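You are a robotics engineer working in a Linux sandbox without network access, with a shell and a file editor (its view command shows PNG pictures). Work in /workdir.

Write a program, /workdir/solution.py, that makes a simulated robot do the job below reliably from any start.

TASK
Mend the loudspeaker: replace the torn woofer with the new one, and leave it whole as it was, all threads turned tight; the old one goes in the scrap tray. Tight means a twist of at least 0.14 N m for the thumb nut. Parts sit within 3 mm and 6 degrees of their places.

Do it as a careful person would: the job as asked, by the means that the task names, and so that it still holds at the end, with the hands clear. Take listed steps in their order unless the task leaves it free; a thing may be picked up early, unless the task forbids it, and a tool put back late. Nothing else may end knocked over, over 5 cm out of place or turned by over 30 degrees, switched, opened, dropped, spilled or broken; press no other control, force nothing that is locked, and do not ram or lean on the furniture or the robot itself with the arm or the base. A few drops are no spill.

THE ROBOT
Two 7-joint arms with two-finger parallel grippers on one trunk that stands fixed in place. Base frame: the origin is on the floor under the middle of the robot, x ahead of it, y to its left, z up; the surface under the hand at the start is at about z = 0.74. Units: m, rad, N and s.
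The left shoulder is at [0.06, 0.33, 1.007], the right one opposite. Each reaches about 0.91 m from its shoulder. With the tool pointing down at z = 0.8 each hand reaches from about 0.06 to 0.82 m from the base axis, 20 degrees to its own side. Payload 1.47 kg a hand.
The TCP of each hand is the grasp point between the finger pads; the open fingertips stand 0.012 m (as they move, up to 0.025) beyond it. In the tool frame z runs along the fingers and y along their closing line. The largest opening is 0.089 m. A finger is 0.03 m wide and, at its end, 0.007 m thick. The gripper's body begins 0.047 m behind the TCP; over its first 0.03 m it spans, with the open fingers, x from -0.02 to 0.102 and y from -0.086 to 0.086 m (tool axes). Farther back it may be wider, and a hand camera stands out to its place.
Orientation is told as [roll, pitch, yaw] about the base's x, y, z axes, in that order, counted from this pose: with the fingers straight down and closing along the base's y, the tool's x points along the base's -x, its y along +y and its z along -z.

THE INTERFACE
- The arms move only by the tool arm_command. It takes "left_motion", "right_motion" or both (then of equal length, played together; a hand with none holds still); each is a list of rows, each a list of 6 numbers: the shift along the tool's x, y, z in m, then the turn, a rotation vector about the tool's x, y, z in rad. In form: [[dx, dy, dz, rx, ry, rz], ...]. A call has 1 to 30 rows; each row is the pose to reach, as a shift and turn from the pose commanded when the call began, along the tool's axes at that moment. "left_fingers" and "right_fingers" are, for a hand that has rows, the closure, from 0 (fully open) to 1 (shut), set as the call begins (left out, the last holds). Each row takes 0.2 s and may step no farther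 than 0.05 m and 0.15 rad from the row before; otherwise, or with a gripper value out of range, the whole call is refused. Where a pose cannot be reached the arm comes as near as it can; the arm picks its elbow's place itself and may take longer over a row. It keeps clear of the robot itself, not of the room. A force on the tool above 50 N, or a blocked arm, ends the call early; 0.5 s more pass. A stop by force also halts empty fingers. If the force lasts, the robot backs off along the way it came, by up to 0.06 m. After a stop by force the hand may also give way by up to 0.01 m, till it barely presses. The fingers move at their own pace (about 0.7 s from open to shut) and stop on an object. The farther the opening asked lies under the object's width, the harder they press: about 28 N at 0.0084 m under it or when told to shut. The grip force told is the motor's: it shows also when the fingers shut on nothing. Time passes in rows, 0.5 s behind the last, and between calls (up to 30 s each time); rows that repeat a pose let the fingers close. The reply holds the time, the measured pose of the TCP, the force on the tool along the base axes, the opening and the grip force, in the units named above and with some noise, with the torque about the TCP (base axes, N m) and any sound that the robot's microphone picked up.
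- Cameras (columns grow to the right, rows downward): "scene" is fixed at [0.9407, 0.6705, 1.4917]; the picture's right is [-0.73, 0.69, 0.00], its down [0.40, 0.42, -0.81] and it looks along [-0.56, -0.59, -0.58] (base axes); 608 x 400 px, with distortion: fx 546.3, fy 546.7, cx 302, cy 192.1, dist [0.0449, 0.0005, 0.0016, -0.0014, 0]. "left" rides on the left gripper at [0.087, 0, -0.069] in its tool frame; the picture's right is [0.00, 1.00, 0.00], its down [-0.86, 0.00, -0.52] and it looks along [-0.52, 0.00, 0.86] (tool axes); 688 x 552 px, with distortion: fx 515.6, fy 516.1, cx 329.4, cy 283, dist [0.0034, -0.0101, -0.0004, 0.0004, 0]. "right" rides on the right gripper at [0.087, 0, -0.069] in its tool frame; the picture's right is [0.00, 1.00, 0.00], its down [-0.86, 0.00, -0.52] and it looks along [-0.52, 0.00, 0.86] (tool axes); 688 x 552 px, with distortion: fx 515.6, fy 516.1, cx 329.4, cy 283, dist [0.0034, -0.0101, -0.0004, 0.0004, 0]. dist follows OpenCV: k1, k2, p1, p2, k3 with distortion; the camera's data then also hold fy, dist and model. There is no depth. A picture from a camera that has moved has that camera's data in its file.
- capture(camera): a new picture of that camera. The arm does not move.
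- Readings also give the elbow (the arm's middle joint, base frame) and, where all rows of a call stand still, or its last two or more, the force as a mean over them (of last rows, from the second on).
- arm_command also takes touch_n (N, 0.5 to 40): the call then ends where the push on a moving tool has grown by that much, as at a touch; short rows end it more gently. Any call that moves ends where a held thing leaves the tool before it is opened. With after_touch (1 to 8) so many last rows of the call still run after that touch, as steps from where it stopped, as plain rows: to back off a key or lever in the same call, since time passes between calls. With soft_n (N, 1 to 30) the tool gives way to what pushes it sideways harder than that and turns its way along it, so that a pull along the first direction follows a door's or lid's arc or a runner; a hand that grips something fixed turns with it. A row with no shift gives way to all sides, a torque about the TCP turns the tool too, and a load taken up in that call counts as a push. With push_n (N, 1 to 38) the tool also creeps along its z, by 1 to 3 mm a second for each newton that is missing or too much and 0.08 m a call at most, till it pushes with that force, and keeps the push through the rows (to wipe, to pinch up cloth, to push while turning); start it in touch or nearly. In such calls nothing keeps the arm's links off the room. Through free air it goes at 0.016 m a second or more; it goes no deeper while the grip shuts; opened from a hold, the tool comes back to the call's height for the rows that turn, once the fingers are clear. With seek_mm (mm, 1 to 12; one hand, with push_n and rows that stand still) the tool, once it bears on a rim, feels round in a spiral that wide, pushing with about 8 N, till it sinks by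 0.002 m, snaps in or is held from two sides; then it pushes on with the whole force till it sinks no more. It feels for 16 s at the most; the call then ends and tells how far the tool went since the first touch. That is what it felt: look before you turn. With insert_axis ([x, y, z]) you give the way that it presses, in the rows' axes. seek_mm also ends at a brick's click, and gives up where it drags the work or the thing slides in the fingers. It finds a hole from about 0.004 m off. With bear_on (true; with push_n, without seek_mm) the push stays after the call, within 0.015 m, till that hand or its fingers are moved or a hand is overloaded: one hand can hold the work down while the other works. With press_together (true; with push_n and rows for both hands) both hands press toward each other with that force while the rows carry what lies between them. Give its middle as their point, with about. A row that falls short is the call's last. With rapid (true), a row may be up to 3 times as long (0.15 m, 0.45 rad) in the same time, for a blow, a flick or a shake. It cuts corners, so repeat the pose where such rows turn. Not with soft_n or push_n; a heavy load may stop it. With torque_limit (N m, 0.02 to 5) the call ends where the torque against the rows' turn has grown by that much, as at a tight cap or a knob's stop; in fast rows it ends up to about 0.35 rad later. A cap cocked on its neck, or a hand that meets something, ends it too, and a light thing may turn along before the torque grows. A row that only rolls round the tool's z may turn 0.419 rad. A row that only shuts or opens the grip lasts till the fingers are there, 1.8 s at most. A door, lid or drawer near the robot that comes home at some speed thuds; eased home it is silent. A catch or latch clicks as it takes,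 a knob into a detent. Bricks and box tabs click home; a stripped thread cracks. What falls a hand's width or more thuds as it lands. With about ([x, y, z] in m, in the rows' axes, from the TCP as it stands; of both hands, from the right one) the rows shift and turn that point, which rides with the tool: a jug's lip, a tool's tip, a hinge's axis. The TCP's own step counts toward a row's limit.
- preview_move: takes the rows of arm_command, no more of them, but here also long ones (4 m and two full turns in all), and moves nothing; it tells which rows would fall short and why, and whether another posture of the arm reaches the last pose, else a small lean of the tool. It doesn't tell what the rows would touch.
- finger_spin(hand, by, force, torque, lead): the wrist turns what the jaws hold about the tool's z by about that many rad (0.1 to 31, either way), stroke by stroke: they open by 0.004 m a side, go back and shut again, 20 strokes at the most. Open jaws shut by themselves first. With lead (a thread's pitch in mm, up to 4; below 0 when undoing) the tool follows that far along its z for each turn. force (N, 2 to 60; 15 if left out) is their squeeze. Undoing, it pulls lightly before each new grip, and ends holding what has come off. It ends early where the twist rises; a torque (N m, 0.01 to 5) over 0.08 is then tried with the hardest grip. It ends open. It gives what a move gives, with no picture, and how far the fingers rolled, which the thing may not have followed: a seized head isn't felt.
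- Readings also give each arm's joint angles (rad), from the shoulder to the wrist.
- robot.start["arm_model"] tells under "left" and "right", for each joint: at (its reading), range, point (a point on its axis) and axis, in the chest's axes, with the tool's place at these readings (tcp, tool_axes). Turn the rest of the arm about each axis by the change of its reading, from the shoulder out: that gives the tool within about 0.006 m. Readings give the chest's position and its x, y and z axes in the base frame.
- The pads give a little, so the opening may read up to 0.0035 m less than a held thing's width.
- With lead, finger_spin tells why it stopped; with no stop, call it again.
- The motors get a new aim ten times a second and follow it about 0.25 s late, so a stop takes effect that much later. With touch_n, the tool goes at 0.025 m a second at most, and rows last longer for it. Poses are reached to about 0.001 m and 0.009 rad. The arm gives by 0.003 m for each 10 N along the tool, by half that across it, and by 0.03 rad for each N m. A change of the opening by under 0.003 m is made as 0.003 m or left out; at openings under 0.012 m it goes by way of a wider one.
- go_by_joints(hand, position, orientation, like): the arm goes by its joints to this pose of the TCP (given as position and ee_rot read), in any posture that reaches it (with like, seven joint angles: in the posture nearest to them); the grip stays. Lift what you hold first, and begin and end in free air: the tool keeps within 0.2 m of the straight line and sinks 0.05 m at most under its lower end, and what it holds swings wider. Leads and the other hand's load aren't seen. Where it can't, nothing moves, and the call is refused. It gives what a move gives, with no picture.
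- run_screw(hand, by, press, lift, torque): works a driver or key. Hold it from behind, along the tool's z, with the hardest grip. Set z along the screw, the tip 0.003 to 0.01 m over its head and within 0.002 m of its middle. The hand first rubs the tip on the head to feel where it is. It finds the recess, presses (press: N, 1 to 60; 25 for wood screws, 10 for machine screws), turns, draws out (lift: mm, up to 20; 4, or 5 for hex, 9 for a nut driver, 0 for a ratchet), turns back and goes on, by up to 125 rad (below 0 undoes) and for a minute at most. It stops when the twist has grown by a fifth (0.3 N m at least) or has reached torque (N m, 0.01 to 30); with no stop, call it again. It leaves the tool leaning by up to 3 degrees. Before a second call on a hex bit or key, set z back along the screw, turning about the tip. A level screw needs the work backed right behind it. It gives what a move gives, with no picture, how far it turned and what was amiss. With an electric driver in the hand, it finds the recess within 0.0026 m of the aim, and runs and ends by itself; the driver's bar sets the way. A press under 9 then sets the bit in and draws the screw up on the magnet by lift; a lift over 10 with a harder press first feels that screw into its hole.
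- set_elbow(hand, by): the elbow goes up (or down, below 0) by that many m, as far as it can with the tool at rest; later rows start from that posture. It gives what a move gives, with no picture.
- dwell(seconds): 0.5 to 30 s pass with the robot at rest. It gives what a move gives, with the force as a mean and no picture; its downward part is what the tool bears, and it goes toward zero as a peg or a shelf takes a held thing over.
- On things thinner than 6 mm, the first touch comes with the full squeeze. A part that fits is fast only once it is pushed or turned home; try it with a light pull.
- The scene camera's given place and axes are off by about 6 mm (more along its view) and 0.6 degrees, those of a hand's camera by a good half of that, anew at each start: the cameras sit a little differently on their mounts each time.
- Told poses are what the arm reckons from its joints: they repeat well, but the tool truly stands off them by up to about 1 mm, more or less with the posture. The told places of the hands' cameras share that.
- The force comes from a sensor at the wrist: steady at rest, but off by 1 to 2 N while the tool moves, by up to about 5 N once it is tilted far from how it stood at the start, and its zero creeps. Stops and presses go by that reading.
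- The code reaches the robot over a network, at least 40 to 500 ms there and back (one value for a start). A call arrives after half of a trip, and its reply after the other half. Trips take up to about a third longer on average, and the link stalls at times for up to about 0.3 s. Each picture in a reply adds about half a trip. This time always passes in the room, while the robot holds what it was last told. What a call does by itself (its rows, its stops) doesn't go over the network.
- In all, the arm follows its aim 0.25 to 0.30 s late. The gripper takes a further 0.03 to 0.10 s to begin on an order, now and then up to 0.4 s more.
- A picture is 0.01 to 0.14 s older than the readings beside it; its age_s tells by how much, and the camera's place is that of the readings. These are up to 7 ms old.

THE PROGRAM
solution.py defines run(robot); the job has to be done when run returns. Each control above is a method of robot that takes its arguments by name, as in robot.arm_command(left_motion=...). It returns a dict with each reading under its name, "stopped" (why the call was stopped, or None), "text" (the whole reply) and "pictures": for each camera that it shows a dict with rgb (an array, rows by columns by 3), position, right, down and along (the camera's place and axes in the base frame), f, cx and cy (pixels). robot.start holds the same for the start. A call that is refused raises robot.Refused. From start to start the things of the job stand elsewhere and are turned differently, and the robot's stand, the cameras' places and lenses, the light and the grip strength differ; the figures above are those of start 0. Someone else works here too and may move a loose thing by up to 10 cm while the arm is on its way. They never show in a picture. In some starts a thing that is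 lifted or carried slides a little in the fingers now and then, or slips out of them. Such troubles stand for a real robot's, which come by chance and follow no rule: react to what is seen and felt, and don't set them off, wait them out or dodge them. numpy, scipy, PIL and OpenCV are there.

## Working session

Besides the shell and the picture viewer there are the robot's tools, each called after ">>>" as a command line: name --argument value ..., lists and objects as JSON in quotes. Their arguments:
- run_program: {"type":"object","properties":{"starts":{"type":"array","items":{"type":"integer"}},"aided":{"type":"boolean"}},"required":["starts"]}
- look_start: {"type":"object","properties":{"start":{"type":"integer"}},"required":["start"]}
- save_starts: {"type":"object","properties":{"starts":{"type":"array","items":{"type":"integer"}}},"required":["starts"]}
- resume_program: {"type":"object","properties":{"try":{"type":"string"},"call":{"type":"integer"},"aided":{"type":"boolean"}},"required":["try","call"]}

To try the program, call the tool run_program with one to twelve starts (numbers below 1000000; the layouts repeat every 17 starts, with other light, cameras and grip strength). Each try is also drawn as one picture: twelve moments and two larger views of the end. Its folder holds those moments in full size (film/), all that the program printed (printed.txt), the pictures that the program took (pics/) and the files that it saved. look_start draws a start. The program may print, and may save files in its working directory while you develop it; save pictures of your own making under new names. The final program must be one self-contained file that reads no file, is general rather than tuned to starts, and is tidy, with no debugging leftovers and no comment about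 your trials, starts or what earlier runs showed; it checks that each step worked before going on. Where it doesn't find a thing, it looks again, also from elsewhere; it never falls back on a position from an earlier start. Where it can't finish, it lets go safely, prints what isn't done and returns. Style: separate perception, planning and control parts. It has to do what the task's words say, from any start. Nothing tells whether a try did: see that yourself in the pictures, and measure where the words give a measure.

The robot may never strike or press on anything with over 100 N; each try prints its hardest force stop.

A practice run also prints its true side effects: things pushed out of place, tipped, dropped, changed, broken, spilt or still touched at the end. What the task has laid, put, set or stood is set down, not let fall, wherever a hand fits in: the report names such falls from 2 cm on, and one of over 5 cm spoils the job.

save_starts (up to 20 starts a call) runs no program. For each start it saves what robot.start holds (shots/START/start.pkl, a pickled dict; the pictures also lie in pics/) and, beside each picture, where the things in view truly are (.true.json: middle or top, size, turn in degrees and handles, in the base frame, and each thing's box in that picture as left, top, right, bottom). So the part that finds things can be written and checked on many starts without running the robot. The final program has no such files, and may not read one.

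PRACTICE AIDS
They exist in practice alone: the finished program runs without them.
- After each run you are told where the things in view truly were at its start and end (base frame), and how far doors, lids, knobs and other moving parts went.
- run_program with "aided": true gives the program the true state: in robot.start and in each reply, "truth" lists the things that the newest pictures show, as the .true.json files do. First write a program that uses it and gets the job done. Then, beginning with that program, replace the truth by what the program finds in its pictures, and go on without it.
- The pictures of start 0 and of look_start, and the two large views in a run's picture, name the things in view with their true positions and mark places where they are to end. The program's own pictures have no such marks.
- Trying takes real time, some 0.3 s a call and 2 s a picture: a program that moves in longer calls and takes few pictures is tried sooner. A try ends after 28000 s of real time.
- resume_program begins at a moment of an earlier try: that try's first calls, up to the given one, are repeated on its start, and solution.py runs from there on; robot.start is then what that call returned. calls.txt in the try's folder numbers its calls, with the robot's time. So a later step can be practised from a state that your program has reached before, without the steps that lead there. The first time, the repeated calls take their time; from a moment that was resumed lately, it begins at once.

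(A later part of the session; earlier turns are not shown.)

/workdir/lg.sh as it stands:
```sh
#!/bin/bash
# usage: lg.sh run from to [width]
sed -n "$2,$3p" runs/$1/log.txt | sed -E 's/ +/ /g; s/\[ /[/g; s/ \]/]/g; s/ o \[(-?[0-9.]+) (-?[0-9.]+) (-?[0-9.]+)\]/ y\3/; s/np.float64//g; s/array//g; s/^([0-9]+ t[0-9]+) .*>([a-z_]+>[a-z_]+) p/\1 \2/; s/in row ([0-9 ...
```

>>> run_program --starts '[13,49,30,66,51,52,53,54,55,56,57,58]' --aided true

```text
start 13: the program ran to its end; ended at 1489 s after 684 calls; force stops 0; side effects: none; picture: runs/012_start13/film.png
truly, at the start (base frame, m): speaker cabinet middle [0.613, 0.03, 0.807], turned -84.0 degrees; new woofer middle [0.538, 0.304, 0.781], turned -64.0 degrees; wire guard middle [0.609, 0.065, 0.884], turned -84.0 degrees; thumb nut middle [0.615, 0.01, 0.877], turned -84.0 degrees; thumb nut middle [0.658, 0.109, 0.877], turned -84.0 degrees; thumb nut middle [0.551, 0.097, 0.877], turned -84.0 degrees; torn woofer middle [0.609, 0.065, 0.843], turned -84.0 degrees; scrap tray top [0.646, -0.276, 0.744], turned -105.0 degrees
truly, at the end (base frame, m): speaker cabinet middle [0.612, 0.03, 0.807], turned -84.0 degrees; new woofer middle [0.609, 0.064, 0.843], turned -84.0 degrees; wire guard middle [0.608, 0.066, 0.884], turned -84.0 degrees; thumb nut middle [0.614, 0.01, 0.877], turned -80.0 degrees; thumb nut middle [0.658, 0.109, 0.877], turned -90.0 degrees; thumb nut middle [0.55, 0.097, 0.877], turned -33.0 degrees; torn woofer middle [0.651, -0.279, 0.781], turned -45.0 degrees; scrap tray top [0.646, -0.276, 0.744], turned -105.0 degrees
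The loudspeaker is mended and the torn woofer is in the scrap tray.

start 49: the program ran to its end; ended at 1432 s after 767 calls; force stops 0; side effects: none; picture: runs/012_start49/film.png
truly, at the start (base frame, m): speaker cabinet middle [0.684, 0.224, 0.807], turned -136.0 degrees; new woofer middle [0.48, 0.474, 0.781], turned -88.0 degrees; wire guard middle [0.709, 0.248, 0.884], turned -136.0 degrees; thumb nut middle [0.67, 0.21, 0.877], turned -136.0 degrees; thumb nut middle [0.774, 0.237, 0.877], turned -136.0 degrees; thumb nut middle [0.699, 0.314, 0.877], turned -136.0 degrees; torn woofer middle [0.709, 0.248, 0.843], turned -136.0 degrees; scrap tray top [0.579, -0.061, 0.744], turned -58.0 degrees; blue spares tray middle [0.48, 0.481, 0.746], turned -88.0 degrees; scrap tray middle [0.579, -0.061, 0.752], turned -58.0 degrees
truly, at the end (base frame, m): speaker cabinet middle [0.658, 0.23, 0.807], turned -130.0 degrees; new woofer middle [0.681, 0.256, 0.843], turned -130.0 degrees; wire guard middle [0.681, 0.256, 0.884], turned -130.0 degrees; thumb nut middle [0.645, 0.215, 0.877], turned -167.0 degrees; thumb nut middle [0.747, 0.252, 0.877], turned -68.0 degrees; thumb nut middle [0.664, 0.321, 0.877], turned 106.0 degrees; torn woofer middle [0.573, -0.065, 0.781], turned -155.0 degrees; scrap tray top [0.579, -0.061, 0.744], turned -58.0 degrees
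Trouble: the guard slipped out of the fingers.
Trouble: the first thumb nut has slid in the fingers.
The loudspeaker is mended and the torn woofer is in the scrap tray.

start 30: the program ran to its end; ended at 1321 s after 697 calls; force stops 0; side effects: none; picture: runs/012_start30/film.png
truly, at the start (base frame, m): speaker cabinet middle [0.613, 0.03, 0.807], turned -84.0 degrees; new woofer middle [0.538, 0.304, 0.781], turned -64.0 degrees; wire guard middle [0.609, 0.065, 0.884], turned -84.0 degrees; thumb nut middle [0.615, 0.01, 0.877], turned -84.0 degrees; thumb nut middle [0.658, 0.109, 0.877], turned -84.0 degrees; thumb nut middle [0.551, 0.097, 0.877], turned -84.0 degrees; torn woofer middle [0.609, 0.065, 0.843], turned -84.0 degrees; scrap tray top [0.646, -0.276, 0.744], turned -105.0 degrees
truly, at the end (base frame, m): speaker cabinet middle [0.612, 0.03, 0.807], turned -84.0 degrees; new woofer middle [0.608, 0.065, 0.843], turned -84.0 degrees; wire guard middle [0.608, 0.066, 0.884], turned -84.0 degrees; thumb nut middle [0.614, 0.01, 0.877], turned -83.0 degrees; thumb nut middle [0.658, 0.109, 0.877], turned -94.0 degrees; thumb nut middle [0.55, 0.097, 0.877], turned -36.0 degrees; torn woofer middle [0.65, -0.28, 0.781], turned -45.0 degrees
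Trouble: the guard slipped out of the fingers.
The loudspeaker is mended and the torn woofer is in the scrap tray.

start 66: the program ran to its end; ended at 1575 s after 836 calls; force stops 0; side effects: none; picture: runs/012_start66/film.png
truly, at the start (base frame, m): speaker cabinet middle [0.684, 0.224, 0.807], turned -136.0 degrees; new woofer middle [0.48, 0.474, 0.781], turned -88.0 degrees; wire guard middle [0.709, 0.248, 0.884], turned -136.0 degrees; thumb nut middle [0.67, 0.21, 0.877], turned -136.0 degrees; thumb nut middle [0.775, 0.236, 0.877], turned -136.0 degrees; thumb nut middle [0.699, 0.314, 0.877], turned -136.0 degrees; torn woofer middle [0.709, 0.248, 0.843], turned -136.0 degrees; scrap tray top [0.579, -0.061, 0.744], turned -58.0 degrees; scrap tray middle [0.579, -0.061, 0.752], turned -58.0 degrees
truly, at the end (base frame, m): speaker cabinet middle [0.658, 0.228, 0.807], turned -131.0 degrees; new woofer middle [0.681, 0.255, 0.843], turned -132.0 degrees; wire guard middle [0.631, 0.563, 0.758], turned 18.0 degrees; thumb nut middle [0.644, 0.213, 0.875], turned -174.0 degrees; thumb nut middle [0.747, 0.248, 0.875], turned -22.0 degrees; thumb nut middle [0.665, 0.319, 0.875], turned 104.0 degrees; torn woofer middle [0.575, -0.066, 0.781], turned -155.0 degrees; scrap tray top [0.579, -0.061, 0.744], turned -58.0 degrees
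Trouble: the guard slipped out of the fingers.
Trouble: the guard slipped out of the fingers.
Trouble: the fingers did not shut on the guard.
Trouble: the fingers did not shut on the guard.
Trouble: the fingers did not shut on the guard.
Trouble: the second thumb nut has slid in the fingers.
The loudspeaker is mended and the torn woofer is in the scrap tray.

start 51: the program ran to its end; ended at 1420 s after 714 calls; force stops 0; side effects: none; picture: runs/012_start51/film.png
truly, at the start (base frame, m): speaker cabinet middle [0.627, 0.128, 0.807], turned -78.0 degrees; new woofer middle [0.425, 0.396, 0.781], turned -119.0 degrees; wire guard middle [0.62, 0.162, 0.884], turned -78.0 degrees; thumb nut middle [0.632, 0.108, 0.877], turned -78.0 degrees; thumb nut middle [0.664, 0.211, 0.877], turned -78.0 degrees; thumb nut middle [0.559, 0.188, 0.877], turned -78.0 degrees; torn woofer middle [0.62, 0.162, 0.843], turned -78.0 degrees; scrap tray top [0.516, -0.178, 0.744], turned -69.0 degrees; blue spares tray middle [0.429, 0.402, 0.746], turned -119.0 degrees; scrap tray middle [0.516, -0.178, 0.752], turned -69.0 degrees
truly, at the end (base frame, m): speaker cabinet middle [0.627, 0.128, 0.807], turned -77.0 degrees; new woofer middle [0.62, 0.163, 0.843], turned -77.0 degrees; wire guard middle [0.619, 0.163, 0.884], turned -77.0 degrees; thumb nut middle [0.631, 0.108, 0.877], turned -25.0 degrees; thumb nut middle [0.663, 0.212, 0.877], turned -91.0 degrees; thumb nut middle [0.558, 0.188, 0.877], turned 26.0 degrees; torn woofer middle [0.511, -0.179, 0.781], turned -170.0 degrees; scrap tray top [0.516, -0.178, 0.744], turned -69.0 degrees
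Trouble: the new woofer slipped out of the fingers.
Trouble: the third thumb nut met something on its way.
The loudspeaker is mended and the torn woofer is in the scrap tray.

start 52: the program ran to its end; ended at 1450 s after 681 calls; force stops 0; side effects: none; picture: runs/012_start52/film.png
truly, at the start (base frame, m): speaker cabinet middle [0.493, 0.058, 0.807], turned -127.0 degrees; new woofer middle [0.429, 0.358, 0.781], turned -93.0 degrees; wire guard middle [0.514, 0.086, 0.884], turned -127.0 degrees; thumb nut middle [0.481, 0.042, 0.877], turned -127.0 degrees; thumb nut middle [0.581, 0.084, 0.877], turned -127.0 degrees; thumb nut middle [0.494, 0.149, 0.877], turned -127.0 degrees; torn woofer middle [0.514, 0.086, 0.843], turned -127.0 degrees; scrap tray top [0.413, -0.266, 0.744], turned -78.0 degrees; scrap tray middle [0.413, -0.266, 0.752], turned -78.0 degrees; blue spares tray middle [0.43, 0.366, 0.746], turned -93.0 degrees
truly, at the end (base frame, m): speaker cabinet middle [0.493, 0.058, 0.807], turned -126.0 degrees; new woofer middle [0.514, 0.086, 0.843], turned -127.0 degrees; wire guard middle [0.514, 0.087, 0.884], turned -127.0 degrees; thumb nut middle [0.48, 0.042, 0.877], turned -91.0 degrees; thumb nut middle [0.58, 0.085, 0.877], turned -167.0 degrees; thumb nut middle [0.493, 0.149, 0.877], turned -92.0 degrees; torn woofer middle [0.404, -0.266, 0.781], turned 179.0 degrees; scrap tray top [0.413, -0.266, 0.744], turned -78.0 degrees; scrap tray middle [0.413, -0.266, 0.752], turned -78.0 degrees
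The loudspeaker is mended and the torn woofer is in the scrap tray.

start 53: the program ran to its end; ended at 1300 s after 715 calls; force stops 0; side effects: none; picture: runs/012_start53/film.png
truly, at the start (base frame, m): speaker cabinet middle [0.527, 0.183, 0.807], turned -103.0 degrees; new woofer middle [0.572, 0.431, 0.781], turned -90.0 degrees; wire guard middle [0.535, 0.217, 0.884], turned -103.0 degrees; thumb nut middle [0.522, 0.163, 0.877], turned -103.0 degrees; thumb nut middle [0.596, 0.242, 0.877], turned -103.0 degrees; thumb nut middle [0.491, 0.267, 0.877], turned -103.0 degrees; torn woofer middle [0.535, 0.217, 0.843], turned -103.0 degrees; scrap tray top [0.542, -0.094, 0.744], turned -79.0 degrees; blue spares tray middle [0.572, 0.439, 0.746], turned -90.0 degrees; scrap tray middle [0.542, -0.094, 0.752], turned -79.0 degrees
truly, at the end (base frame, m): speaker cabinet middle [0.527, 0.183, 0.807], turned -103.0 degrees; new woofer middle [0.535, 0.218, 0.843], turned -103.0 degrees; wire guard middle [0.535, 0.218, 0.884], turned -103.0 degrees; thumb nut middle [0.522, 0.163, 0.877], turned -31.0 degrees; thumb nut middle [0.596, 0.242, 0.877], turned -142.0 degrees; thumb nut middle [0.491, 0.267, 0.877], turned -49.0 degrees; torn woofer middle [0.537, -0.096, 0.781], turned -160.0 degrees; scrap tray top [0.542, -0.094, 0.744], turned -79.0 degrees
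Trouble: the third thumb nut has slid in the fingers.
The loudspeaker is mended and the torn woofer is in the scrap tray.

start 54: the program ran to its end; ended at 1412 s after 658 calls; force stops 0; side effects: none; picture: runs/012_start54/film.png
truly, at the start (base frame, m): speaker cabinet middle [0.561, 0.077, 0.807], turned -79.0 degrees; new woofer middle [0.525, 0.35, 0.781], turned -111.0 degrees; wire guard middle [0.555, 0.111, 0.884], turned -79.0 degrees; thumb nut middle [0.565, 0.057, 0.877], turned -79.0 degrees; thumb nut middle [0.601, 0.159, 0.877], turned -79.0 degrees; thumb nut middle [0.494, 0.139, 0.877], turned -79.0 degrees; torn woofer middle [0.555, 0.111, 0.843], turned -79.0 degrees; scrap tray top [0.566, -0.199, 0.744], turned -83.0 degrees; scrap tray middle [0.566, -0.199, 0.752], turned -83.0 degrees; blue spares tray middle [0.528, 0.356, 0.746], turned -111.0 degrees
truly, at the end (base frame, m): speaker cabinet middle [0.561, 0.077, 0.807], turned -79.0 degrees; new woofer middle [0.554, 0.111, 0.843], turned -79.0 degrees; wire guard middle [0.554, 0.112, 0.884], turned -79.0 degrees; thumb nut middle [0.565, 0.057, 0.877], turned 141.0 degrees; thumb nut middle [0.6, 0.16, 0.877], turned -84.0 degrees; thumb nut middle [0.494, 0.139, 0.877], turned -34.0 degrees; torn woofer middle [0.573, -0.202, 0.781], turned -45.0 degrees; scrap tray top [0.566, -0.199, 0.744], turned -83.0 degrees
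The loudspeaker is mended and the torn woofer is in the scrap tray.

start 55: the program ran to its end; ended at 1227 s after 723 calls; force stops 0; side effects: none; picture: runs/012_start55/film.png
truly, at the start (base frame, m): speaker cabinet middle [0.506, 0.171, 0.807], turned -113.0 degrees; new woofer middle [0.507, 0.42, 0.781], turned -96.0 degrees; wire guard middle [0.52, 0.203, 0.884], turned -113.0 degrees; thumb nut middle [0.498, 0.152, 0.877], turned -113.0 degrees; thumb nut middle [0.585, 0.217, 0.877], turned -113.0 degrees; thumb nut middle [0.485, 0.259, 0.877], turned -113.0 degrees; torn woofer middle [0.52, 0.203, 0.843], turned -113.0 degrees; scrap tray top [0.541, -0.144, 0.744], turned -113.0 degrees; scrap tray middle [0.541, -0.144, 0.752], turned -113.0 degrees
truly, at the end (base frame, m): speaker cabinet middle [0.506, 0.171, 0.807], turned -113.0 degrees; new woofer middle [0.52, 0.203, 0.843], turned -113.0 degrees; wire guard middle [0.52, 0.204, 0.884], turned -113.0 degrees; thumb nut middle [0.498, 0.152, 0.877], turned 49.0 degrees; thumb nut middle [0.584, 0.217, 0.877], turned -161.0 degrees; thumb nut middle [0.485, 0.26, 0.877], turned -83.0 degrees; torn woofer middle [0.535, -0.144, 0.781], turned -165.0 degrees; scrap tray top [0.541, -0.144, 0.744], turned -113.0 degrees
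Trouble: the third thumb nut met something on its way.
Trouble: the first thumb nut has slid in the fingers.
The loudspeaker is mended and the torn woofer is in the scrap tray.

start 56: the program ran to its end; ended at 1288 s after 654 calls; force stops 0; side effects: none; picture: runs/012_start56/film.png
truly, at the start (base frame, m): speaker cabinet middle [0.61, 0.088, 0.807], turned -76.0 degrees; new woofer middle [0.428, 0.401, 0.781], turned -74.0 degrees; wire guard middle [0.602, 0.122, 0.884], turned -76.0 degrees; thumb nut middle [0.614, 0.068, 0.877], turned -76.0 degrees; thumb nut middle [0.645, 0.172, 0.877], turned -76.0 degrees; thumb nut middle [0.54, 0.147, 0.877], turned -76.0 degrees; torn woofer middle [0.602, 0.122, 0.843], turned -76.0 degrees; scrap tray top [0.391, -0.197, 0.744], turned -128.0 degrees; scrap tray middle [0.391, -0.197, 0.752], turned -128.0 degrees; blue spares tray middle [0.426, 0.408, 0.746], turned -74.0 degrees
truly, at the end (base frame, m): speaker cabinet middle [0.61, 0.088, 0.807], turned -76.0 degrees; new woofer middle [0.602, 0.122, 0.843], turned -77.0 degrees; wire guard middle [0.601, 0.123, 0.884], turned -76.0 degrees; thumb nut middle [0.614, 0.068, 0.877], turned 136.0 degrees; thumb nut middle [0.645, 0.172, 0.877], turned -96.0 degrees; thumb nut middle [0.54, 0.147, 0.877], turned -34.0 degrees; torn woofer middle [0.397, -0.202, 0.781], turned -60.0 degrees; scrap tray top [0.391, -0.197, 0.744], turned -128.0 degrees
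The loudspeaker is mended and the torn woofer is in the scrap tray.

start 57: the program ran to its end; ended at 1268 s after 709 calls; force stops 0; side effects: none; picture: runs/012_start57/film.png
truly, at the start (base frame, m): speaker cabinet middle [0.545, 0.107, 0.807], turned -140.0 degrees; new woofer middle [0.523, 0.391, 0.781], turned -119.0 degrees; wire guard middle [0.572, 0.129, 0.884], turned -140.0 degrees; thumb nut middle [0.529, 0.094, 0.877], turned -140.0 degrees; thumb nut middle [0.636, 0.112, 0.877], turned -140.0 degrees; thumb nut middle [0.567, 0.196, 0.877], turned -140.0 degrees; torn woofer middle [0.572, 0.129, 0.843], turned -140.0 degrees; scrap tray top [0.458, -0.178, 0.744], turned -94.0 degrees; scrap tray middle [0.458, -0.178, 0.752], turned -94.0 degrees
truly, at the end (base frame, m): speaker cabinet middle [0.545, 0.107, 0.807], turned -140.0 degrees; new woofer middle [0.571, 0.13, 0.843], turned -140.0 degrees; wire guard middle [0.572, 0.13, 0.884], turned -140.0 degrees; thumb nut middle [0.529, 0.094, 0.877], turned 27.0 degrees; thumb nut middle [0.636, 0.113, 0.877], turned -82.0 degrees; thumb nut middle [0.566, 0.196, 0.877], turned 71.0 degrees; torn woofer middle [0.453, -0.181, 0.781], turned -170.0 degrees
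The loudspeaker is mended and the torn woofer is in the scrap tray.

start 58: the program ran to its end; ended at 1200 s after 689 calls; force stops 0; side effects: none; picture: runs/012_start58/film.png
truly, at the start (base frame, m): speaker cabinet middle [0.605, 0.163, 0.807], turned -116.0 degrees; new woofer middle [0.325, 0.321, 0.781], turned -83.0 degrees; wire guard middle [0.62, 0.195, 0.884], turned -116.0 degrees; thumb nut middle [0.596, 0.145, 0.877], turned -116.0 degrees; thumb nut middle [0.686, 0.205, 0.877], turned -116.0 degrees; thumb nut middle [0.588, 0.253, 0.877], turned -116.0 degrees; torn woofer middle [0.62, 0.195, 0.843], turned -116.0 degrees; scrap tray top [0.341, -0.163, 0.744], turned -63.0 degrees; blue spares tray middle [0.324, 0.328, 0.746], turned -83.0 degrees; scrap tray middle [0.341, -0.163, 0.752], turned -63.0 degrees
truly, at the end (base frame, m): speaker cabinet middle [0.604, 0.164, 0.807], turned -116.0 degrees; new woofer middle [0.619, 0.195, 0.843], turned -116.0 degrees; wire guard middle [0.62, 0.196, 0.884], turned -116.0 degrees; thumb nut middle [0.595, 0.145, 0.877], turned -25.0 degrees; thumb nut middle [0.685, 0.206, 0.877], turned -166.0 degrees; thumb nut middle [0.587, 0.253, 0.877], turned -62.0 degrees; torn woofer middle [0.336, -0.163, 0.781], turned 180.0 degrees; scrap tray top [0.341, -0.163, 0.744], turned -63.0 degrees
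The loudspeaker is mended and the torn woofer is in the scrap tray.
```

```bash
cd /workdir && grep -n "TROUBLE\|== STEP" runs/012_start66/log.txt; for r in 49 30 51; do grep -n "TROUBLE" runs/012_start$r/log.txt; done
```

```text
3:== STEP get_ready []
36:== STEP draw_near []
71:== STEP take_off_nut [0]
160:== STEP take_off_nut [1]
243:== STEP take_off_nut [2]
348:== STEP take_off_guard []
395:== STEP scrap_woofer []
439:== STEP fit ['new woofer', 0.0]
495:== STEP fit ['guard', 0.004]
520:TROUBLE 393 the guard slipped out of the fingers
550:TROUBLE 413 the guard slipped out of the fingers
579:TROUBLE 433 the fingers did not shut on the guard
606:TROUBLE 452 the fingers did not shut on the guard
629:TROUBLE 467 the fingers did not shut on the guard
643:== STEP put_on_nut [0]
783:== STEP put_on_nut [1]
814:TROUBLE 604 the second thumb nut has slid in the fingers
962:== STEP put_on_nut [2]
1095:== STEP scrap_woofer []
531:TROUBLE 404 the guard slipped out of the fingers
616:TROUBLE 454 the first thumb nut has slid in the fingers
475:TROUBLE 355 the guard slipped out of the fingers
433:TROUBLE 334 the new woofer slipped out of the fingers
821:TROUBLE 612 the third thumb nut met something on its way
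```

View /workdir/runs/012_start66/film.png

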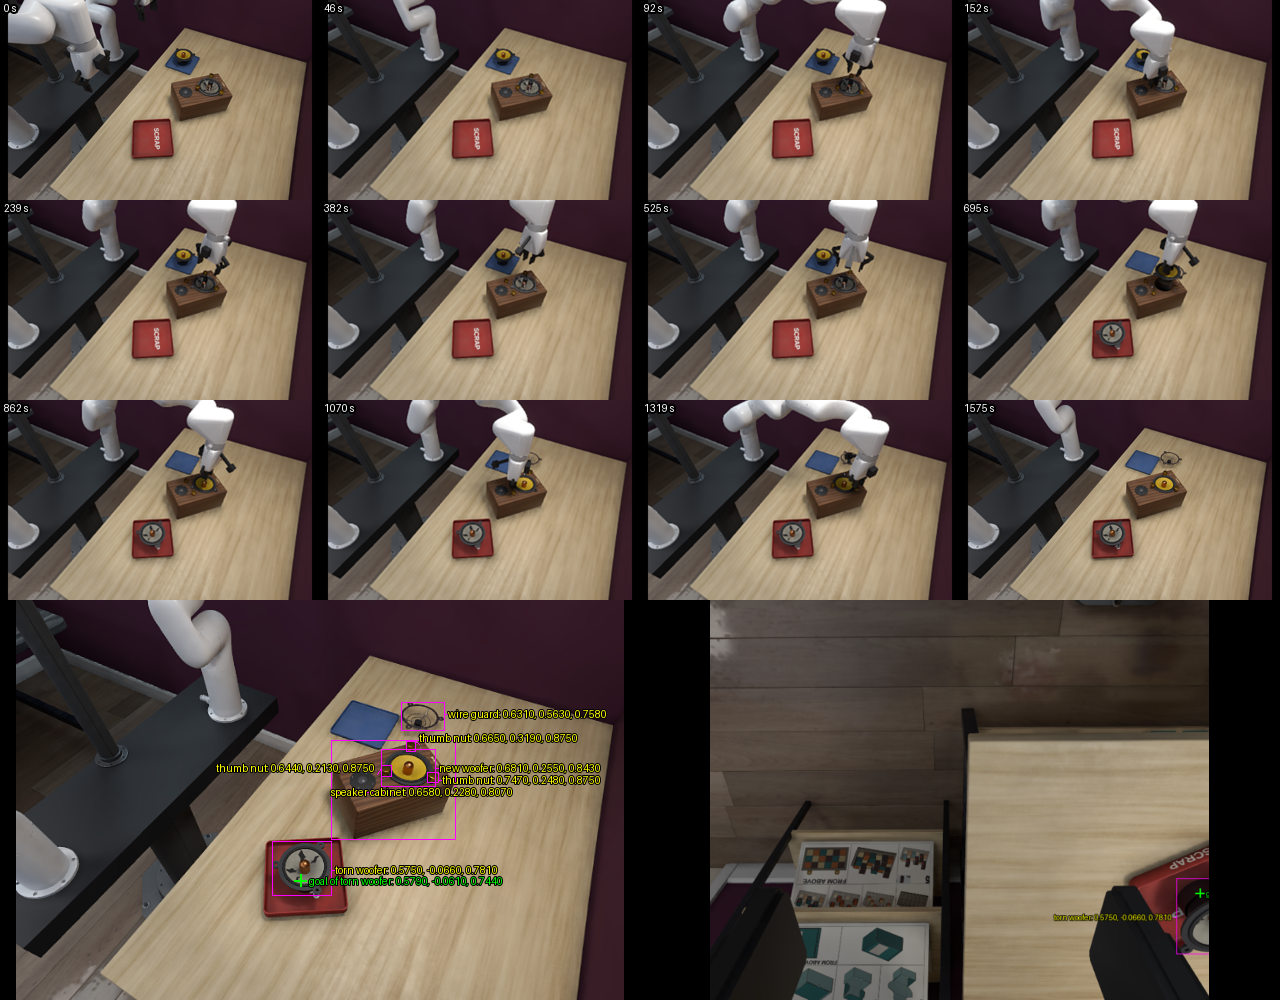

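```bash
cd /workdir && ./lg.sh 012_start66 495 645 210
```

```text
== STEP fit ['guard', 0.004]
-- pass after call 378
 # recognise ('cabinet', 'p [0.6856 0.2595 0.8625] y -131.5 tilt 0.0 | err mm [0.1 -0.2 0.5] true yaw -131.0 tilt 0', 0.97)
 # nut_on_stud ('[(([0.604, 0.227, 0.862]), -129.0, 0), (([0.664, 0.173, 0.862]), -82.0, 0), (([0.685, 0.343, 0.862]), 60.0, 0)]', None)
 # nut_on_stud ('[(([0.604, 0.227, 0.862]), -129.0, 0), (([0.664, 0.173, 0.862]), -82.0, 0), (([0.685, 0.343, 0.862]), 60.0, 0)]', None)
 # nut_on_stud ('[(([0.604, 0.227, 0.862]), -129.0, 0), (([0.664, 0.173, 0.862]), -82.0, 0), (([0.685, 0.343, 0.862]), 60.0, 0)]', None)
 # cabinet_exactly ('p [0.6857 0.2597 0.8624] y -131.5 tilt 0.0 | err mm [0.1 0. 0.4] true yaw -131.0 tilt 0', ([0.1, 0.2, 0.]))
379 t733 two_views>view [0.6821 0.5498 0.9815] y-1.576 F [-0.1 0.3 0.1] Mz 0.01 w 0.0888 q7 1.037 es -0.05 
380 pic fit>find>two_views>view
381 t738 two_views>view [0.7081 0.4552 0.9806] y2.11 F [0. 0.3 0.] Mz 0.02 w 0.0888 q7 -1.292 es -0.02 
382 pic fit>find>two_views>view
 # recognise ('guard', 'p [0.6809 0.4995 0.7394] y 15.5 tilt 0.2 | err mm [0.2 -0.3 -0.1] true yaw -104.0 tilt 0', 0.91)
383 t744 pick>close_on [0.681 0.4996 0.9812] y-2.873 F [-0.2 0.1 0.6] Mz 0.01 w 0.0333 q7 -0.15 es -0.04 
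384 t746 pick>close_on [0.6803 0.5002 0.8317] y-2.873 F [-0.1 0.3 0.4] Mz 0.02 w 0.0333 q7 -0.208 es -0.06 
385 pic fit>pick>close_on
386 t748 close_on>settle [0.6804 0.4989 0.8171] y-2.866 F [-0.3 0.2 0.2] Mz 0.01 w 0.0333 q7 -0.204 es -0.06 
387 t748 close_on>settle [0.6812 0.4995 0.8155] y-2.875 F [-0.3 0. 0.4] Mz 0.01 w 0.0333 q7 -0.211 es -0.06 
388 t749 close_on>settle [0.6806 0.5004 0.8158] y-2.875 F [-0.3 0.3 0.] Mz 0.01 w 0.0333 q7 -0.213 es -0.06 
389 t752 close_on>feel [0.6805 0.4998 0.7908] y-2.875 F [-0.3 0.2 0.7] Mz 0.02 w 0.0333 q7 -0.22 es -0.06 
390 t753 grip>fingers [0.6805 0.4999 0.7911] y-2.875 F [-0.2 0.29 0.72] Mz 0.0 w 0.0226 q7 -0.22 es -0.06 
 # close_on ('guard', 'moved', ([-0.2, 0.5, 0.]))
391 pic fit>pick
 # pose_in_hand ('guard', 'p [0.6809 0.4999 0.74] y -104.6 tilt 0.2 | err mm [0.2 0.1 -0.5] true yaw -104.0 tilt 0', 'a 0.86', 'change', ([0.1, 0.2, 0.5]), (0.2))
392 t755 pick>feel [0.6806 0.5006 0.807] y-2.875 F [-0.1 0.3 0.2] Mz 0.01 w 0.0215 q7 -0.213 es -0.06 
393 t756 seat>carry [0.6807 0.5002 0.8121] y-2.875 F [-0.3 0.2 0.2] Mz 0.01 w 0.0 q7 -0.211 es -0.06 STOP row 1 (left hand): the held thing left the tool 
TROUBLE 393 the guard slipped out of the fingers
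394 t757 free_hand>fingers p [0.6807 0.5003 0.8121] y-2.875 F [-0.2 0.17 0.19] Mz 0.01 w 0.0281 q7 -0.211 es -0.06 
-- pass after call 394
395 t760 two_views>view [0.6804 0.5002 0.9801] y-2.875 F [-0.1 0.1 0.1] Mz 0.01 w 0.0281 q7 -0.147 es -0.04 
396 t763 two_views>view [0.6855 0.2638 0.9803] y1.728 F [0. 0.4 0.5] Mz 0.01 w 0.0888 q7 -1.358 es -0.01 
397 pic fit>look_at_cabinet>find>two_views>view
398 t768 two_views>view [0.6844 0.2561 0.9798] y-1.955 F [-0.4 0.1 0.1] Mz 0.02 w 0.0888 q7 1.124 es -0.05 
399 pic fit>look_at_cabinet>find>two_views>view
 # recognise ('cabinet', 'p [0.6855 0.2596 0.8625] y -131.5 tilt 0.0 | err mm [-0.1 -0.1 0.5] true yaw -131.0 tilt 0', 0.97)
 # nut_on_stud ('[(([0.604, 0.227, 0.862]), -129.0, 0), (([0.664, 0.173, 0.862]), -82.0, 0), (([0.685, 0.343, 0.862]), 60.0, 0)]', None)
 # nut_on_stud ('[(([0.604, 0.227, 0.862]), -129.0, 0), (([0.664, 0.173, 0.862]), -82.0, 0), (([0.685, 0.343, 0.862]), 60.0, 0)]', None)
 # nut_on_stud ('[(([0.604, 0.227, 0.862]), -129.0, 0), (([0.664, 0.173, 0.862]), -82.0, 0), (([0.685, 0.343, 0.862]), 60.0, 0)]', None)
 # cabinet_exactly ('p [0.6855 0.2598 0.8624] y -131.5 tilt 0.0 | err mm [-0.1 0.1 0.4] true yaw -131.0 tilt 0', ([-0. , 0.2, 0.]))
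400 t775 two_views>view [0.6807 0.5417 0.9807] y-1.574 F [-0.6 0.2 0.3] Mz 0.01 w 0.0888 q7 1.049 es -0.05 
401 pic fit>find>two_views>view
402 t780 two_views>view [0.7022 0.4653 0.9804] y2.107 F [-0.1 0.3 0.1] Mz 0.02 w 0.0888 q7 -1.306 es -0.02 
403 pic fit>find>two_views>view
 # recognise ('guard', 'p [0.6799 0.502 0.7451] y 16.3 tilt 1.6 | err mm [-0.6 2.2 5.6] true yaw -103.0 tilt 0', 0.63)
404 t785 pick>close_on [0.68 0.5018 0.9806] y-2.857 F [-0.3 -0.2 0.2] Mz 0.01 w 0.0337 q7 -0.131 es -0.04 
405 t787 pick>close_on [0.68 0.5031 0.8366] y-2.859 F [-0.2 0.1 0.4] Mz 0.03 w 0.0337 q7 -0.188 es -0.05 
406 pic fit>pick>close_on
407 t789 close_on>settle [0.6813 0.5007 0.8218] y-2.87 F [0. 0.1 0.3] Mz 0.02 w 0.0337 q7 -0.195 es -0.05 
408 t791 close_on>feel [0.6812 0.5009 0.7971] y-2.87 F [-0.1 -0.1 0.5] Mz 0.02 w 0.0337 q7 -0.204 es -0.05 
409 t792 grip>fingers [0.6813 0.501 0.7974] y-2.87 F [-0.12 0.12 0.55] Mz 0.02 w 0.0226 q7 -0.204 es -0.05 
 # close_on ('guard', 'moved', ([1.4, -0.9, -0.]))
410 pic fit>pick
 # pose_in_hand ('guard', 'p [0.6802 0.5004 0.7401] y -103.7 tilt 0.5 | err mm [0.6 0.5 -0.4] true yaw -103.0 tilt 0', 'a 0.87', 'change', ([0.9, -1. , -5.]), (0.5))
411 t795 pick>feel [0.6814 0.5004 0.8132] y-2.87 F [-0.2 0.1 -0.2] Mz 0.01 w 0.0226 q7 -0.197 es -0.05 
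412 t797 seat>carry [0.6807 0.5008 0.9449] y-2.87 F [-0.4 0. -0.7] Mz 0.0 w 0.0226 q7 -0.147 es -0.04 
413 t799 seat>carry [0.6847 0.3266 0.9449] y3.076 F [-0.2 0.3 0.1] Mz 0.01 w 0.0 q7 -0.188 es -0.04 STOP row 8 (left hand): the held thing left the tool 
TROUBLE 413 the guard slipped out of the fingers
414 t800 free_hand>fingers p [0.685 0.3262 0.9448] y3.076 F [-0.2 0.03 0.22] Mz 0.01 w 0.0281 q7 -0.188 es -0.04 
-- pass after call 414
415 t801 two_views>view [0.6842 0.3264 0.9803] y3.076 F [-0.1 0.1 -0.3] Mz 0.01 w 0.0281 q7 -0.178 es -0.03 
416 t804 two_views>view [0.6848 0.2632 0.9809] y1.724 F [-0.2 0. 0.4] Mz 0.01 w 0.0888 q7 -1.347 es -0.01 
417 pic fit>look_at_cabinet>find>two_views>view
418 t809 two_views>view [0.6837 0.256 0.9804] y-1.949 F [-0.2 0. 0.2] Mz 0.01 w 0.0888 q7 1.145 es -0.05 
419 pic fit>look_at_cabinet>find>two_views>view
 # recognise ('cabinet', 'p [0.6856 0.2595 0.8622] y -131.5 tilt 0.0 | err mm [0. -0.2 0.2] true yaw -131.0 tilt 0', 0.96)
 # nut_on_stud ('[(([0.604, 0.227, 0.862]), -129.0, 0), (([0.664, 0.173, 0.862]), -82.0, 0), (([0.685, 0.343, 0.862]), 60.0, 0)]', None)
 # nut_on_stud ('[(([0.604, 0.227, 0.862]), -129.0, 0), (([0.664, 0.173, 0.862]), -82.0, 0), (([0.685, 0.343, 0.862]), 60.0, 0)]', None)
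 # nut_on_stud ('[(([0.604, 0.227, 0.862]), -129.0, 0), (([0.664, 0.173, 0.862]), -82.0, 0), (([0.685, 0.343, 0.862]), 60.0, 0)]', None)
 # cabinet_exactly ('p [0.6857 0.2598 0.8624] y -131.5 tilt 0.0 | err mm [0.1 0.1 0.4] true yaw -131.0 tilt 0', ([0.1, 0.3, 0.]))
 # recognise ('guard', '[(([0.6243, 0.5608, 0.7395]), 18.0, 180)]', None)
420 t818 survey>view [0.6571 0.3578 1.0828] y-0.848 F [-0.4 0.1 0.4] Mz 0.01 w 0.0888 q7 2.044 es -0.05 
421 pic fit>find>leads>survey>view
422 t824 two_views>view [0.6833 0.2568 0.983] y-1.953 F [-0.2 0.3 0.4] Mz 0.0 w 0.0888 q7 1.141 es -0.05 
423 pic fit>find>two_views>view
424 t829 two_views>view [0.6839 0.264 0.9832] y1.726 F [-0.2 0.1 0.3] Mz 0.01 w 0.0888 q7 -1.344 es -0.01 
425 pic fit>find>two_views>view
 # recognise ('guard', 'p [0.6857 0.2602 0.8636] y 108.1 tilt 0.4 | err mm [61.3 -300.7 124.1] true yaw 18.0 tilt 180', 0.7)
426 t833 pick>close_on [0.6854 0.2602 0.9803] y2.931 F [-0.1 0. 0.1] Mz 0.0 w 0.034 q7 -0.201 es -0.03 
427 t834 pick>close_on [0.6853 0.2602 0.9553] y2.932 F [-0.2 0. 0.7] Mz 0.0 w 0.034 q7 -0.204 es -0.03 
428 pic fit>pick>close_on
429 t836 close_on>settle [0.6859 0.2603 0.9415] y2.932 F [0. 0.4 0.6] Mz 0.01 w 0.034 q7 -0.204 es -0.03 
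430 t837 close_on>settle [0.6853 0.2593 0.9393] y2.931 F [0. 0.2 0.3] Mz 0.01 w 0.034 q7 -0.202 es -0.03 
431 t838 close_on>settle [0.6859 0.2599 0.9405] y2.932 F [-0.2 0.2 0.1] Mz 0.01 w 0.034 q7 -0.202 es -0.03 
432 t840 close_on>feel [0.6856 0.2604 0.9155] y2.931 F [0. -0.1 0.5] Mz 0.01 w 0.034 q7 -0.208 es -0.03 
433 t841 grip>fingers [0.6855 0.2605 0.9153] y2.932 F [-0.24 -0.14 0.5] Mz 0.01 w 0.0 q7 -0.208 es -0.03 
TROUBLE 433 the fingers did not shut on the guard
434 t842 free_hand>fingers p [0.6855 0.2604 0.9153] y2.931 F [-0.22 -0.13 0.51] Mz 0.01 w 0.0281 q7 -0.208 es -0.03 
-- pass after call 434
435 t843 two_views>view [0.6852 0.2599 0.9811] y2.931 F [-0.2 -0.1 0.4] Mz 0.0 w 0.0281 q7 -0.192 es -0.03 
436 t846 two_views>view [0.6849 0.2635 0.9799] y1.731 F [-0.1 0. 0.2] Mz 0.01 w 0.0888 q7 -1.351 es -0.01 
437 pic fit>look_at_cabinet>find>two_views>view
438 t851 two_views>view [0.6844 0.2563 0.9804] y-1.949 F [0.1 -0.2 0.] Mz 0.01 w 0.0888 q7 1.138 es -0.05 
439 pic fit>look_at_cabinet>find>two_views>view
 # recognise ('cabinet', 'p [0.6857 0.2593 0.8626] y -131.6 tilt 0.0 | err mm [0.1 -0.4 0.6] true yaw -131.0 tilt 0', 0.97)
 # nut_on_stud ('[(([0.604, 0.227, 0.862]), -129.0, 0), (([0.664, 0.173, 0.862]), -82.0, 0), (([0.685, 0.343, 0.862]), 60.0, 0)]', None)
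 # nut_on_stud ('[(([0.604, 0.227, 0.862]), -129.0, 0), (([0.664, 0.173, 0.862]), -82.0, 0), (([0.685, 0.343, 0.862]), 60.0, 0)]', None)
 # nut_on_stud ('[(([0.604, 0.227, 0.862]), -129.0, 0), (([0.664, 0.173, 0.862]), -82.0, 0), (([0.685, 0.343, 0.862]), 60.0, 0)]', None)
 # cabinet_exactly ('p [0.6858 0.2595 0.8624] y -131.6 tilt 0.0 | err mm [0.2 -0.2 0.4] true yaw -131.0 tilt 0', ([0.1, 0.1, 0.]))
 # recognise ('guard', 'p [0.686 0.26 0.8643] y 107.9 tilt 0.4 | err mm [61.7 -300.8 124.8] true yaw 18.0 tilt 180', 0.69)
440 t859 pick>close_on [0.6855 0.2603 0.9801] y2.925 F [0. 0.3 0.6] Mz 0.01 w 0.0337 q7 -0.195 es -0.03 
441 t860 pick>close_on [0.686 0.2603 0.9557] y2.929 F [-0.2 -0.2 0.3] Mz 0.01 w 0.0337 q7 -0.209 es -0.03 
442 pic fit>pick>close_on
443 t862 close_on>settle [0.6856 0.2598 0.9421] y2.929 F [0. -0.2 0.4] Mz 0.01 w 0.0337 q7 -0.213 es -0.03 
444 t863 close_on>settle [0.6865 0.2601 0.9405] y2.937 F [-0.2 -0.4 0.5] Mz 0.01 w 0.0337 q7 -0.208 es -0.03 
445 t864 close_on>settle [0.6867 0.2603 0.9417] y2.937 F [0.1 -0.2 0.2] Mz 0.01 w 0.0337 q7 -0.206 es -0.03 
446 t864 close_on>settle [0.6853 0.2597 0.9411] y2.928 F [-0.1 -0.1 0.2] Mz 0.01 w 0.0337 q7 -0.211 es -0.03 
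447 t866 close_on>feel [0.6855 0.2597 0.9161] y2.928 F [0. -0.2 0.4] Mz 0.01 w 0.0337 q7 -0.215 es -0.03 
448 t867 close_on>settle [0.6864 0.2604 0.9156] y2.938 F [-0.1 -0.2 0.6] Mz 0.01 w 0.0337 q7 -0.211 es -0.03 
449 t868 close_on>settle [0.6859 0.26 0.9174] y2.929 F [0. -0.1 0.5] Mz 0.01 w 0.0337 q7 -0.215 es -0.03 
450 t869 close_on>settle [0.6855 0.2603 0.9158] y2.929 F [0.1 0. 0.3] Mz 0.01 w 0.0337 q7 -0.218 es -0.03 
451 t870 close_on>settle [0.6858 0.2601 0.916] y2.929 F [0. 0. 0.4] Mz 0.01 w 0.0337 q7 -0.218 es -0.03 
452 t872 grip>fingers [0.686 0.2602 0.9159] y2.934 F [0.01 -0.1 0.23] Mz 0.01 w 0.0 q7 -0.213 es -0.03 
TROUBLE 452 the fingers did not shut on the guard
453 t873 free_hand>fingers p [0.686 0.2603 0.9159] y2.934 F [-0.08 -0.17 0.3] Mz 0.01 w 0.0281 q7 -0.213 es -0.03 
-- pass after call 453
454 t874 two_views>view [0.6856 0.2601 0.98] y2.934 F [0. 0. 0.1] Mz 0.01 w 0.0281 q7 -0.197 es -0.03 
455 t877 two_views>view [0.6854 0.2634 0.9807] y1.731 F [-0.1 -0.2 0.3] Mz 0.0 w 0.0888 q7 -1.339 es -0.01 
456 pic fit>look_at_cabinet>find>two_views>view
457 t882 two_views>view [0.6848 0.2565 0.9808] y-1.948 F [-0.1 -0.1 0.2] Mz 0.0 w 0.0888 q7 1.133 es -0.05 
458 pic fit>look_at_cabinet>find>two_views>view
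 # recognise ('cabinet', 'p [0.6856 0.2593 0.8624] y -131.5 tilt 0.0 | err mm [0. -0.4 0.4] true yaw -131.0 tilt 0', 0.97)
 # nut_on_stud ('[(([0.604, 0.227, 0.862]), -129.0, 0), (([0.664, 0.173, 0.862]), -82.0, 0), (([0.685, 0.343, 0.862]), 60.0, 0)]', None)
 # nut_on_stud ('[(([0.604, 0.227, 0.862]), -129.0, 0), (([0.664, 0.173, 0.862]), -82.0, 0), (([0.685, 0.343, 0.862]), 60.0, 0)]', None)
 # nut_on_stud ('[(([0.604, 0.227, 0.862]), -129.0, 0), (([0.664, 0.173, 0.862]), -82.0, 0), (([0.685, 0.343, 0.862]), 60.0, 0)]', None)
 # cabinet_exactly ('p [0.6856 0.2596 0.8624] y -131.5 tilt 0.0 | err mm [0.1 -0.1 0.4] true yaw -131.0 tilt 0', ([0.1, 0.3, 0.]))
 # recognise ('guard', 'p [0.6858 0.26 0.8643] y 108.0 tilt 0.2 | err mm [61.5 -300.8 124.8] true yaw 18.0 tilt 180', 0.7)
459 t891 pick>close_on [0.6854 0.2603 0.981] y2.936 F [-0.2 0. 0.3] Mz 0.0 w 0.0337 q7 -0.192 es -0.03 
460 t892 pick>close_on [0.6854 0.26 0.9558] y2.934 F [0.1 0.1 0.4] Mz 0.01 w 0.0337 q7 -0.195 es -0.03 
461 pic fit>pick>close_on
462 t894 close_on>settle [0.6868 0.2602 0.9422] y2.934 F [-0.1 0. 0.5] Mz 0.01 w 0.0337 q7 -0.199 es -0.03 
463 t894 close_on>settle [0.6861 0.2599 0.9402] y2.934 F [0. -0.3 0.7] Mz 0.02 w 0.0337 q7 -0.199 es -0.03 
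464 t895 close_on>settle [0.6864 0.2604 0.9405] y2.934 F [0.1 -0.1 0.4] Mz 0.0 w 0.0337 q7 -0.199 es -0.03 
465 t896 close_on>settle [0.6856 0.2599 0.9412] y2.934 F [-0.2 -0.1 0.1] Mz 0.01 w 0.0337 q7 -0.199 es -0.03 
466 t898 close_on>feel [0.6859 0.26 0.9164] y2.934 F [-0.1 -0.3 0.4] Mz 0.01 w 0.0337 q7 -0.204 es -0.03 
467 t900 grip>fingers [0.6859 0.26 0.9164] y2.934 F [0.01 -0.09 0.46] Mz 0.01 w 0.0 q7 -0.204 es -0.03 
TROUBLE 467 the fingers did not shut on the guard
468 t901 free_hand>fingers p [0.6859 0.26 0.9164] y2.934 F [0.01 -0.08 0.45] Mz 0.01 w 0.0281 q7 -0.204 es -0.03 
-- pass after call 468
469 t902 two_views>view [0.6856 0.2596 0.9807] y2.934 F [-0.3 0.1 -0.1] Mz 0.0 w 0.0281 q7 -0.188 es -0.03 
470 t905 two_views>view [0.6852 0.2629 0.9803] y1.728 F [0.1 -0.1 0.1] Mz 0.01 w 0.0888 q7 -1.349 es -0.01 
471 pic fit>look_at_cabinet>find>two_views>view
472 t910 two_views>view [0.684 0.256 0.9808] y-1.953 F [0.1 -0.2 0.6] Mz 0.0 w 0.0888 q7 1.138 es -0.05 
473 pic fit>look_at_cabinet>find>two_views>view
 # recognise ('cabinet', 'p [0.6856 0.2594 0.8625] y -131.6 tilt 0.0 | err mm [0. -0.2 0.5] true yaw -131.0 tilt 0', 0.97)
 # nut_on_stud ('[(([0.604, 0.227, 0.862]), -129.0, 0), (([0.664, 0.173, 0.862]), -82.0, 0), (([0.685, 0.343, 0.862]), 60.0, 0)]', None)
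 # nut_on_stud ('[(([0.604, 0.227, 0.862]), -129.0, 0), (([0.664, 0.173, 0.862]), -82.0, 0), (([0.685, 0.343, 0.862]), 60.0, 0)]', None)
 # nut_on_stud ('[(([0.604, 0.227, 0.862]), -129.0, 0), (([0.664, 0.173, 0.862]), -82.0, 0), (([0.685, 0.343, 0.862]), 60.0, 0)]', None)
 # cabinet_exactly ('p [0.6856 0.2597 0.8624] y -131.6 tilt 0.0 | err mm [0. -0. 0.4] true yaw -131.0 tilt 0', ([-0. , 0.2, 0.]))
 # recognise ('guard', 'p [0.6859 0.2601 0.8644] y 107.9 tilt 0.4 | err mm [61.5 -300.7 124.9] true yaw 18.0 tilt 180', 0.7)
== STEP put_on_nut [0]
-- pass after call 473
 # recognise ('cabinet', 'p [0.6856 0.2594 0.8626] y -131.6 tilt 0.0 | err mm [0. -0.3 0.6] true yaw -131.0 tilt 0', 0.97)
```

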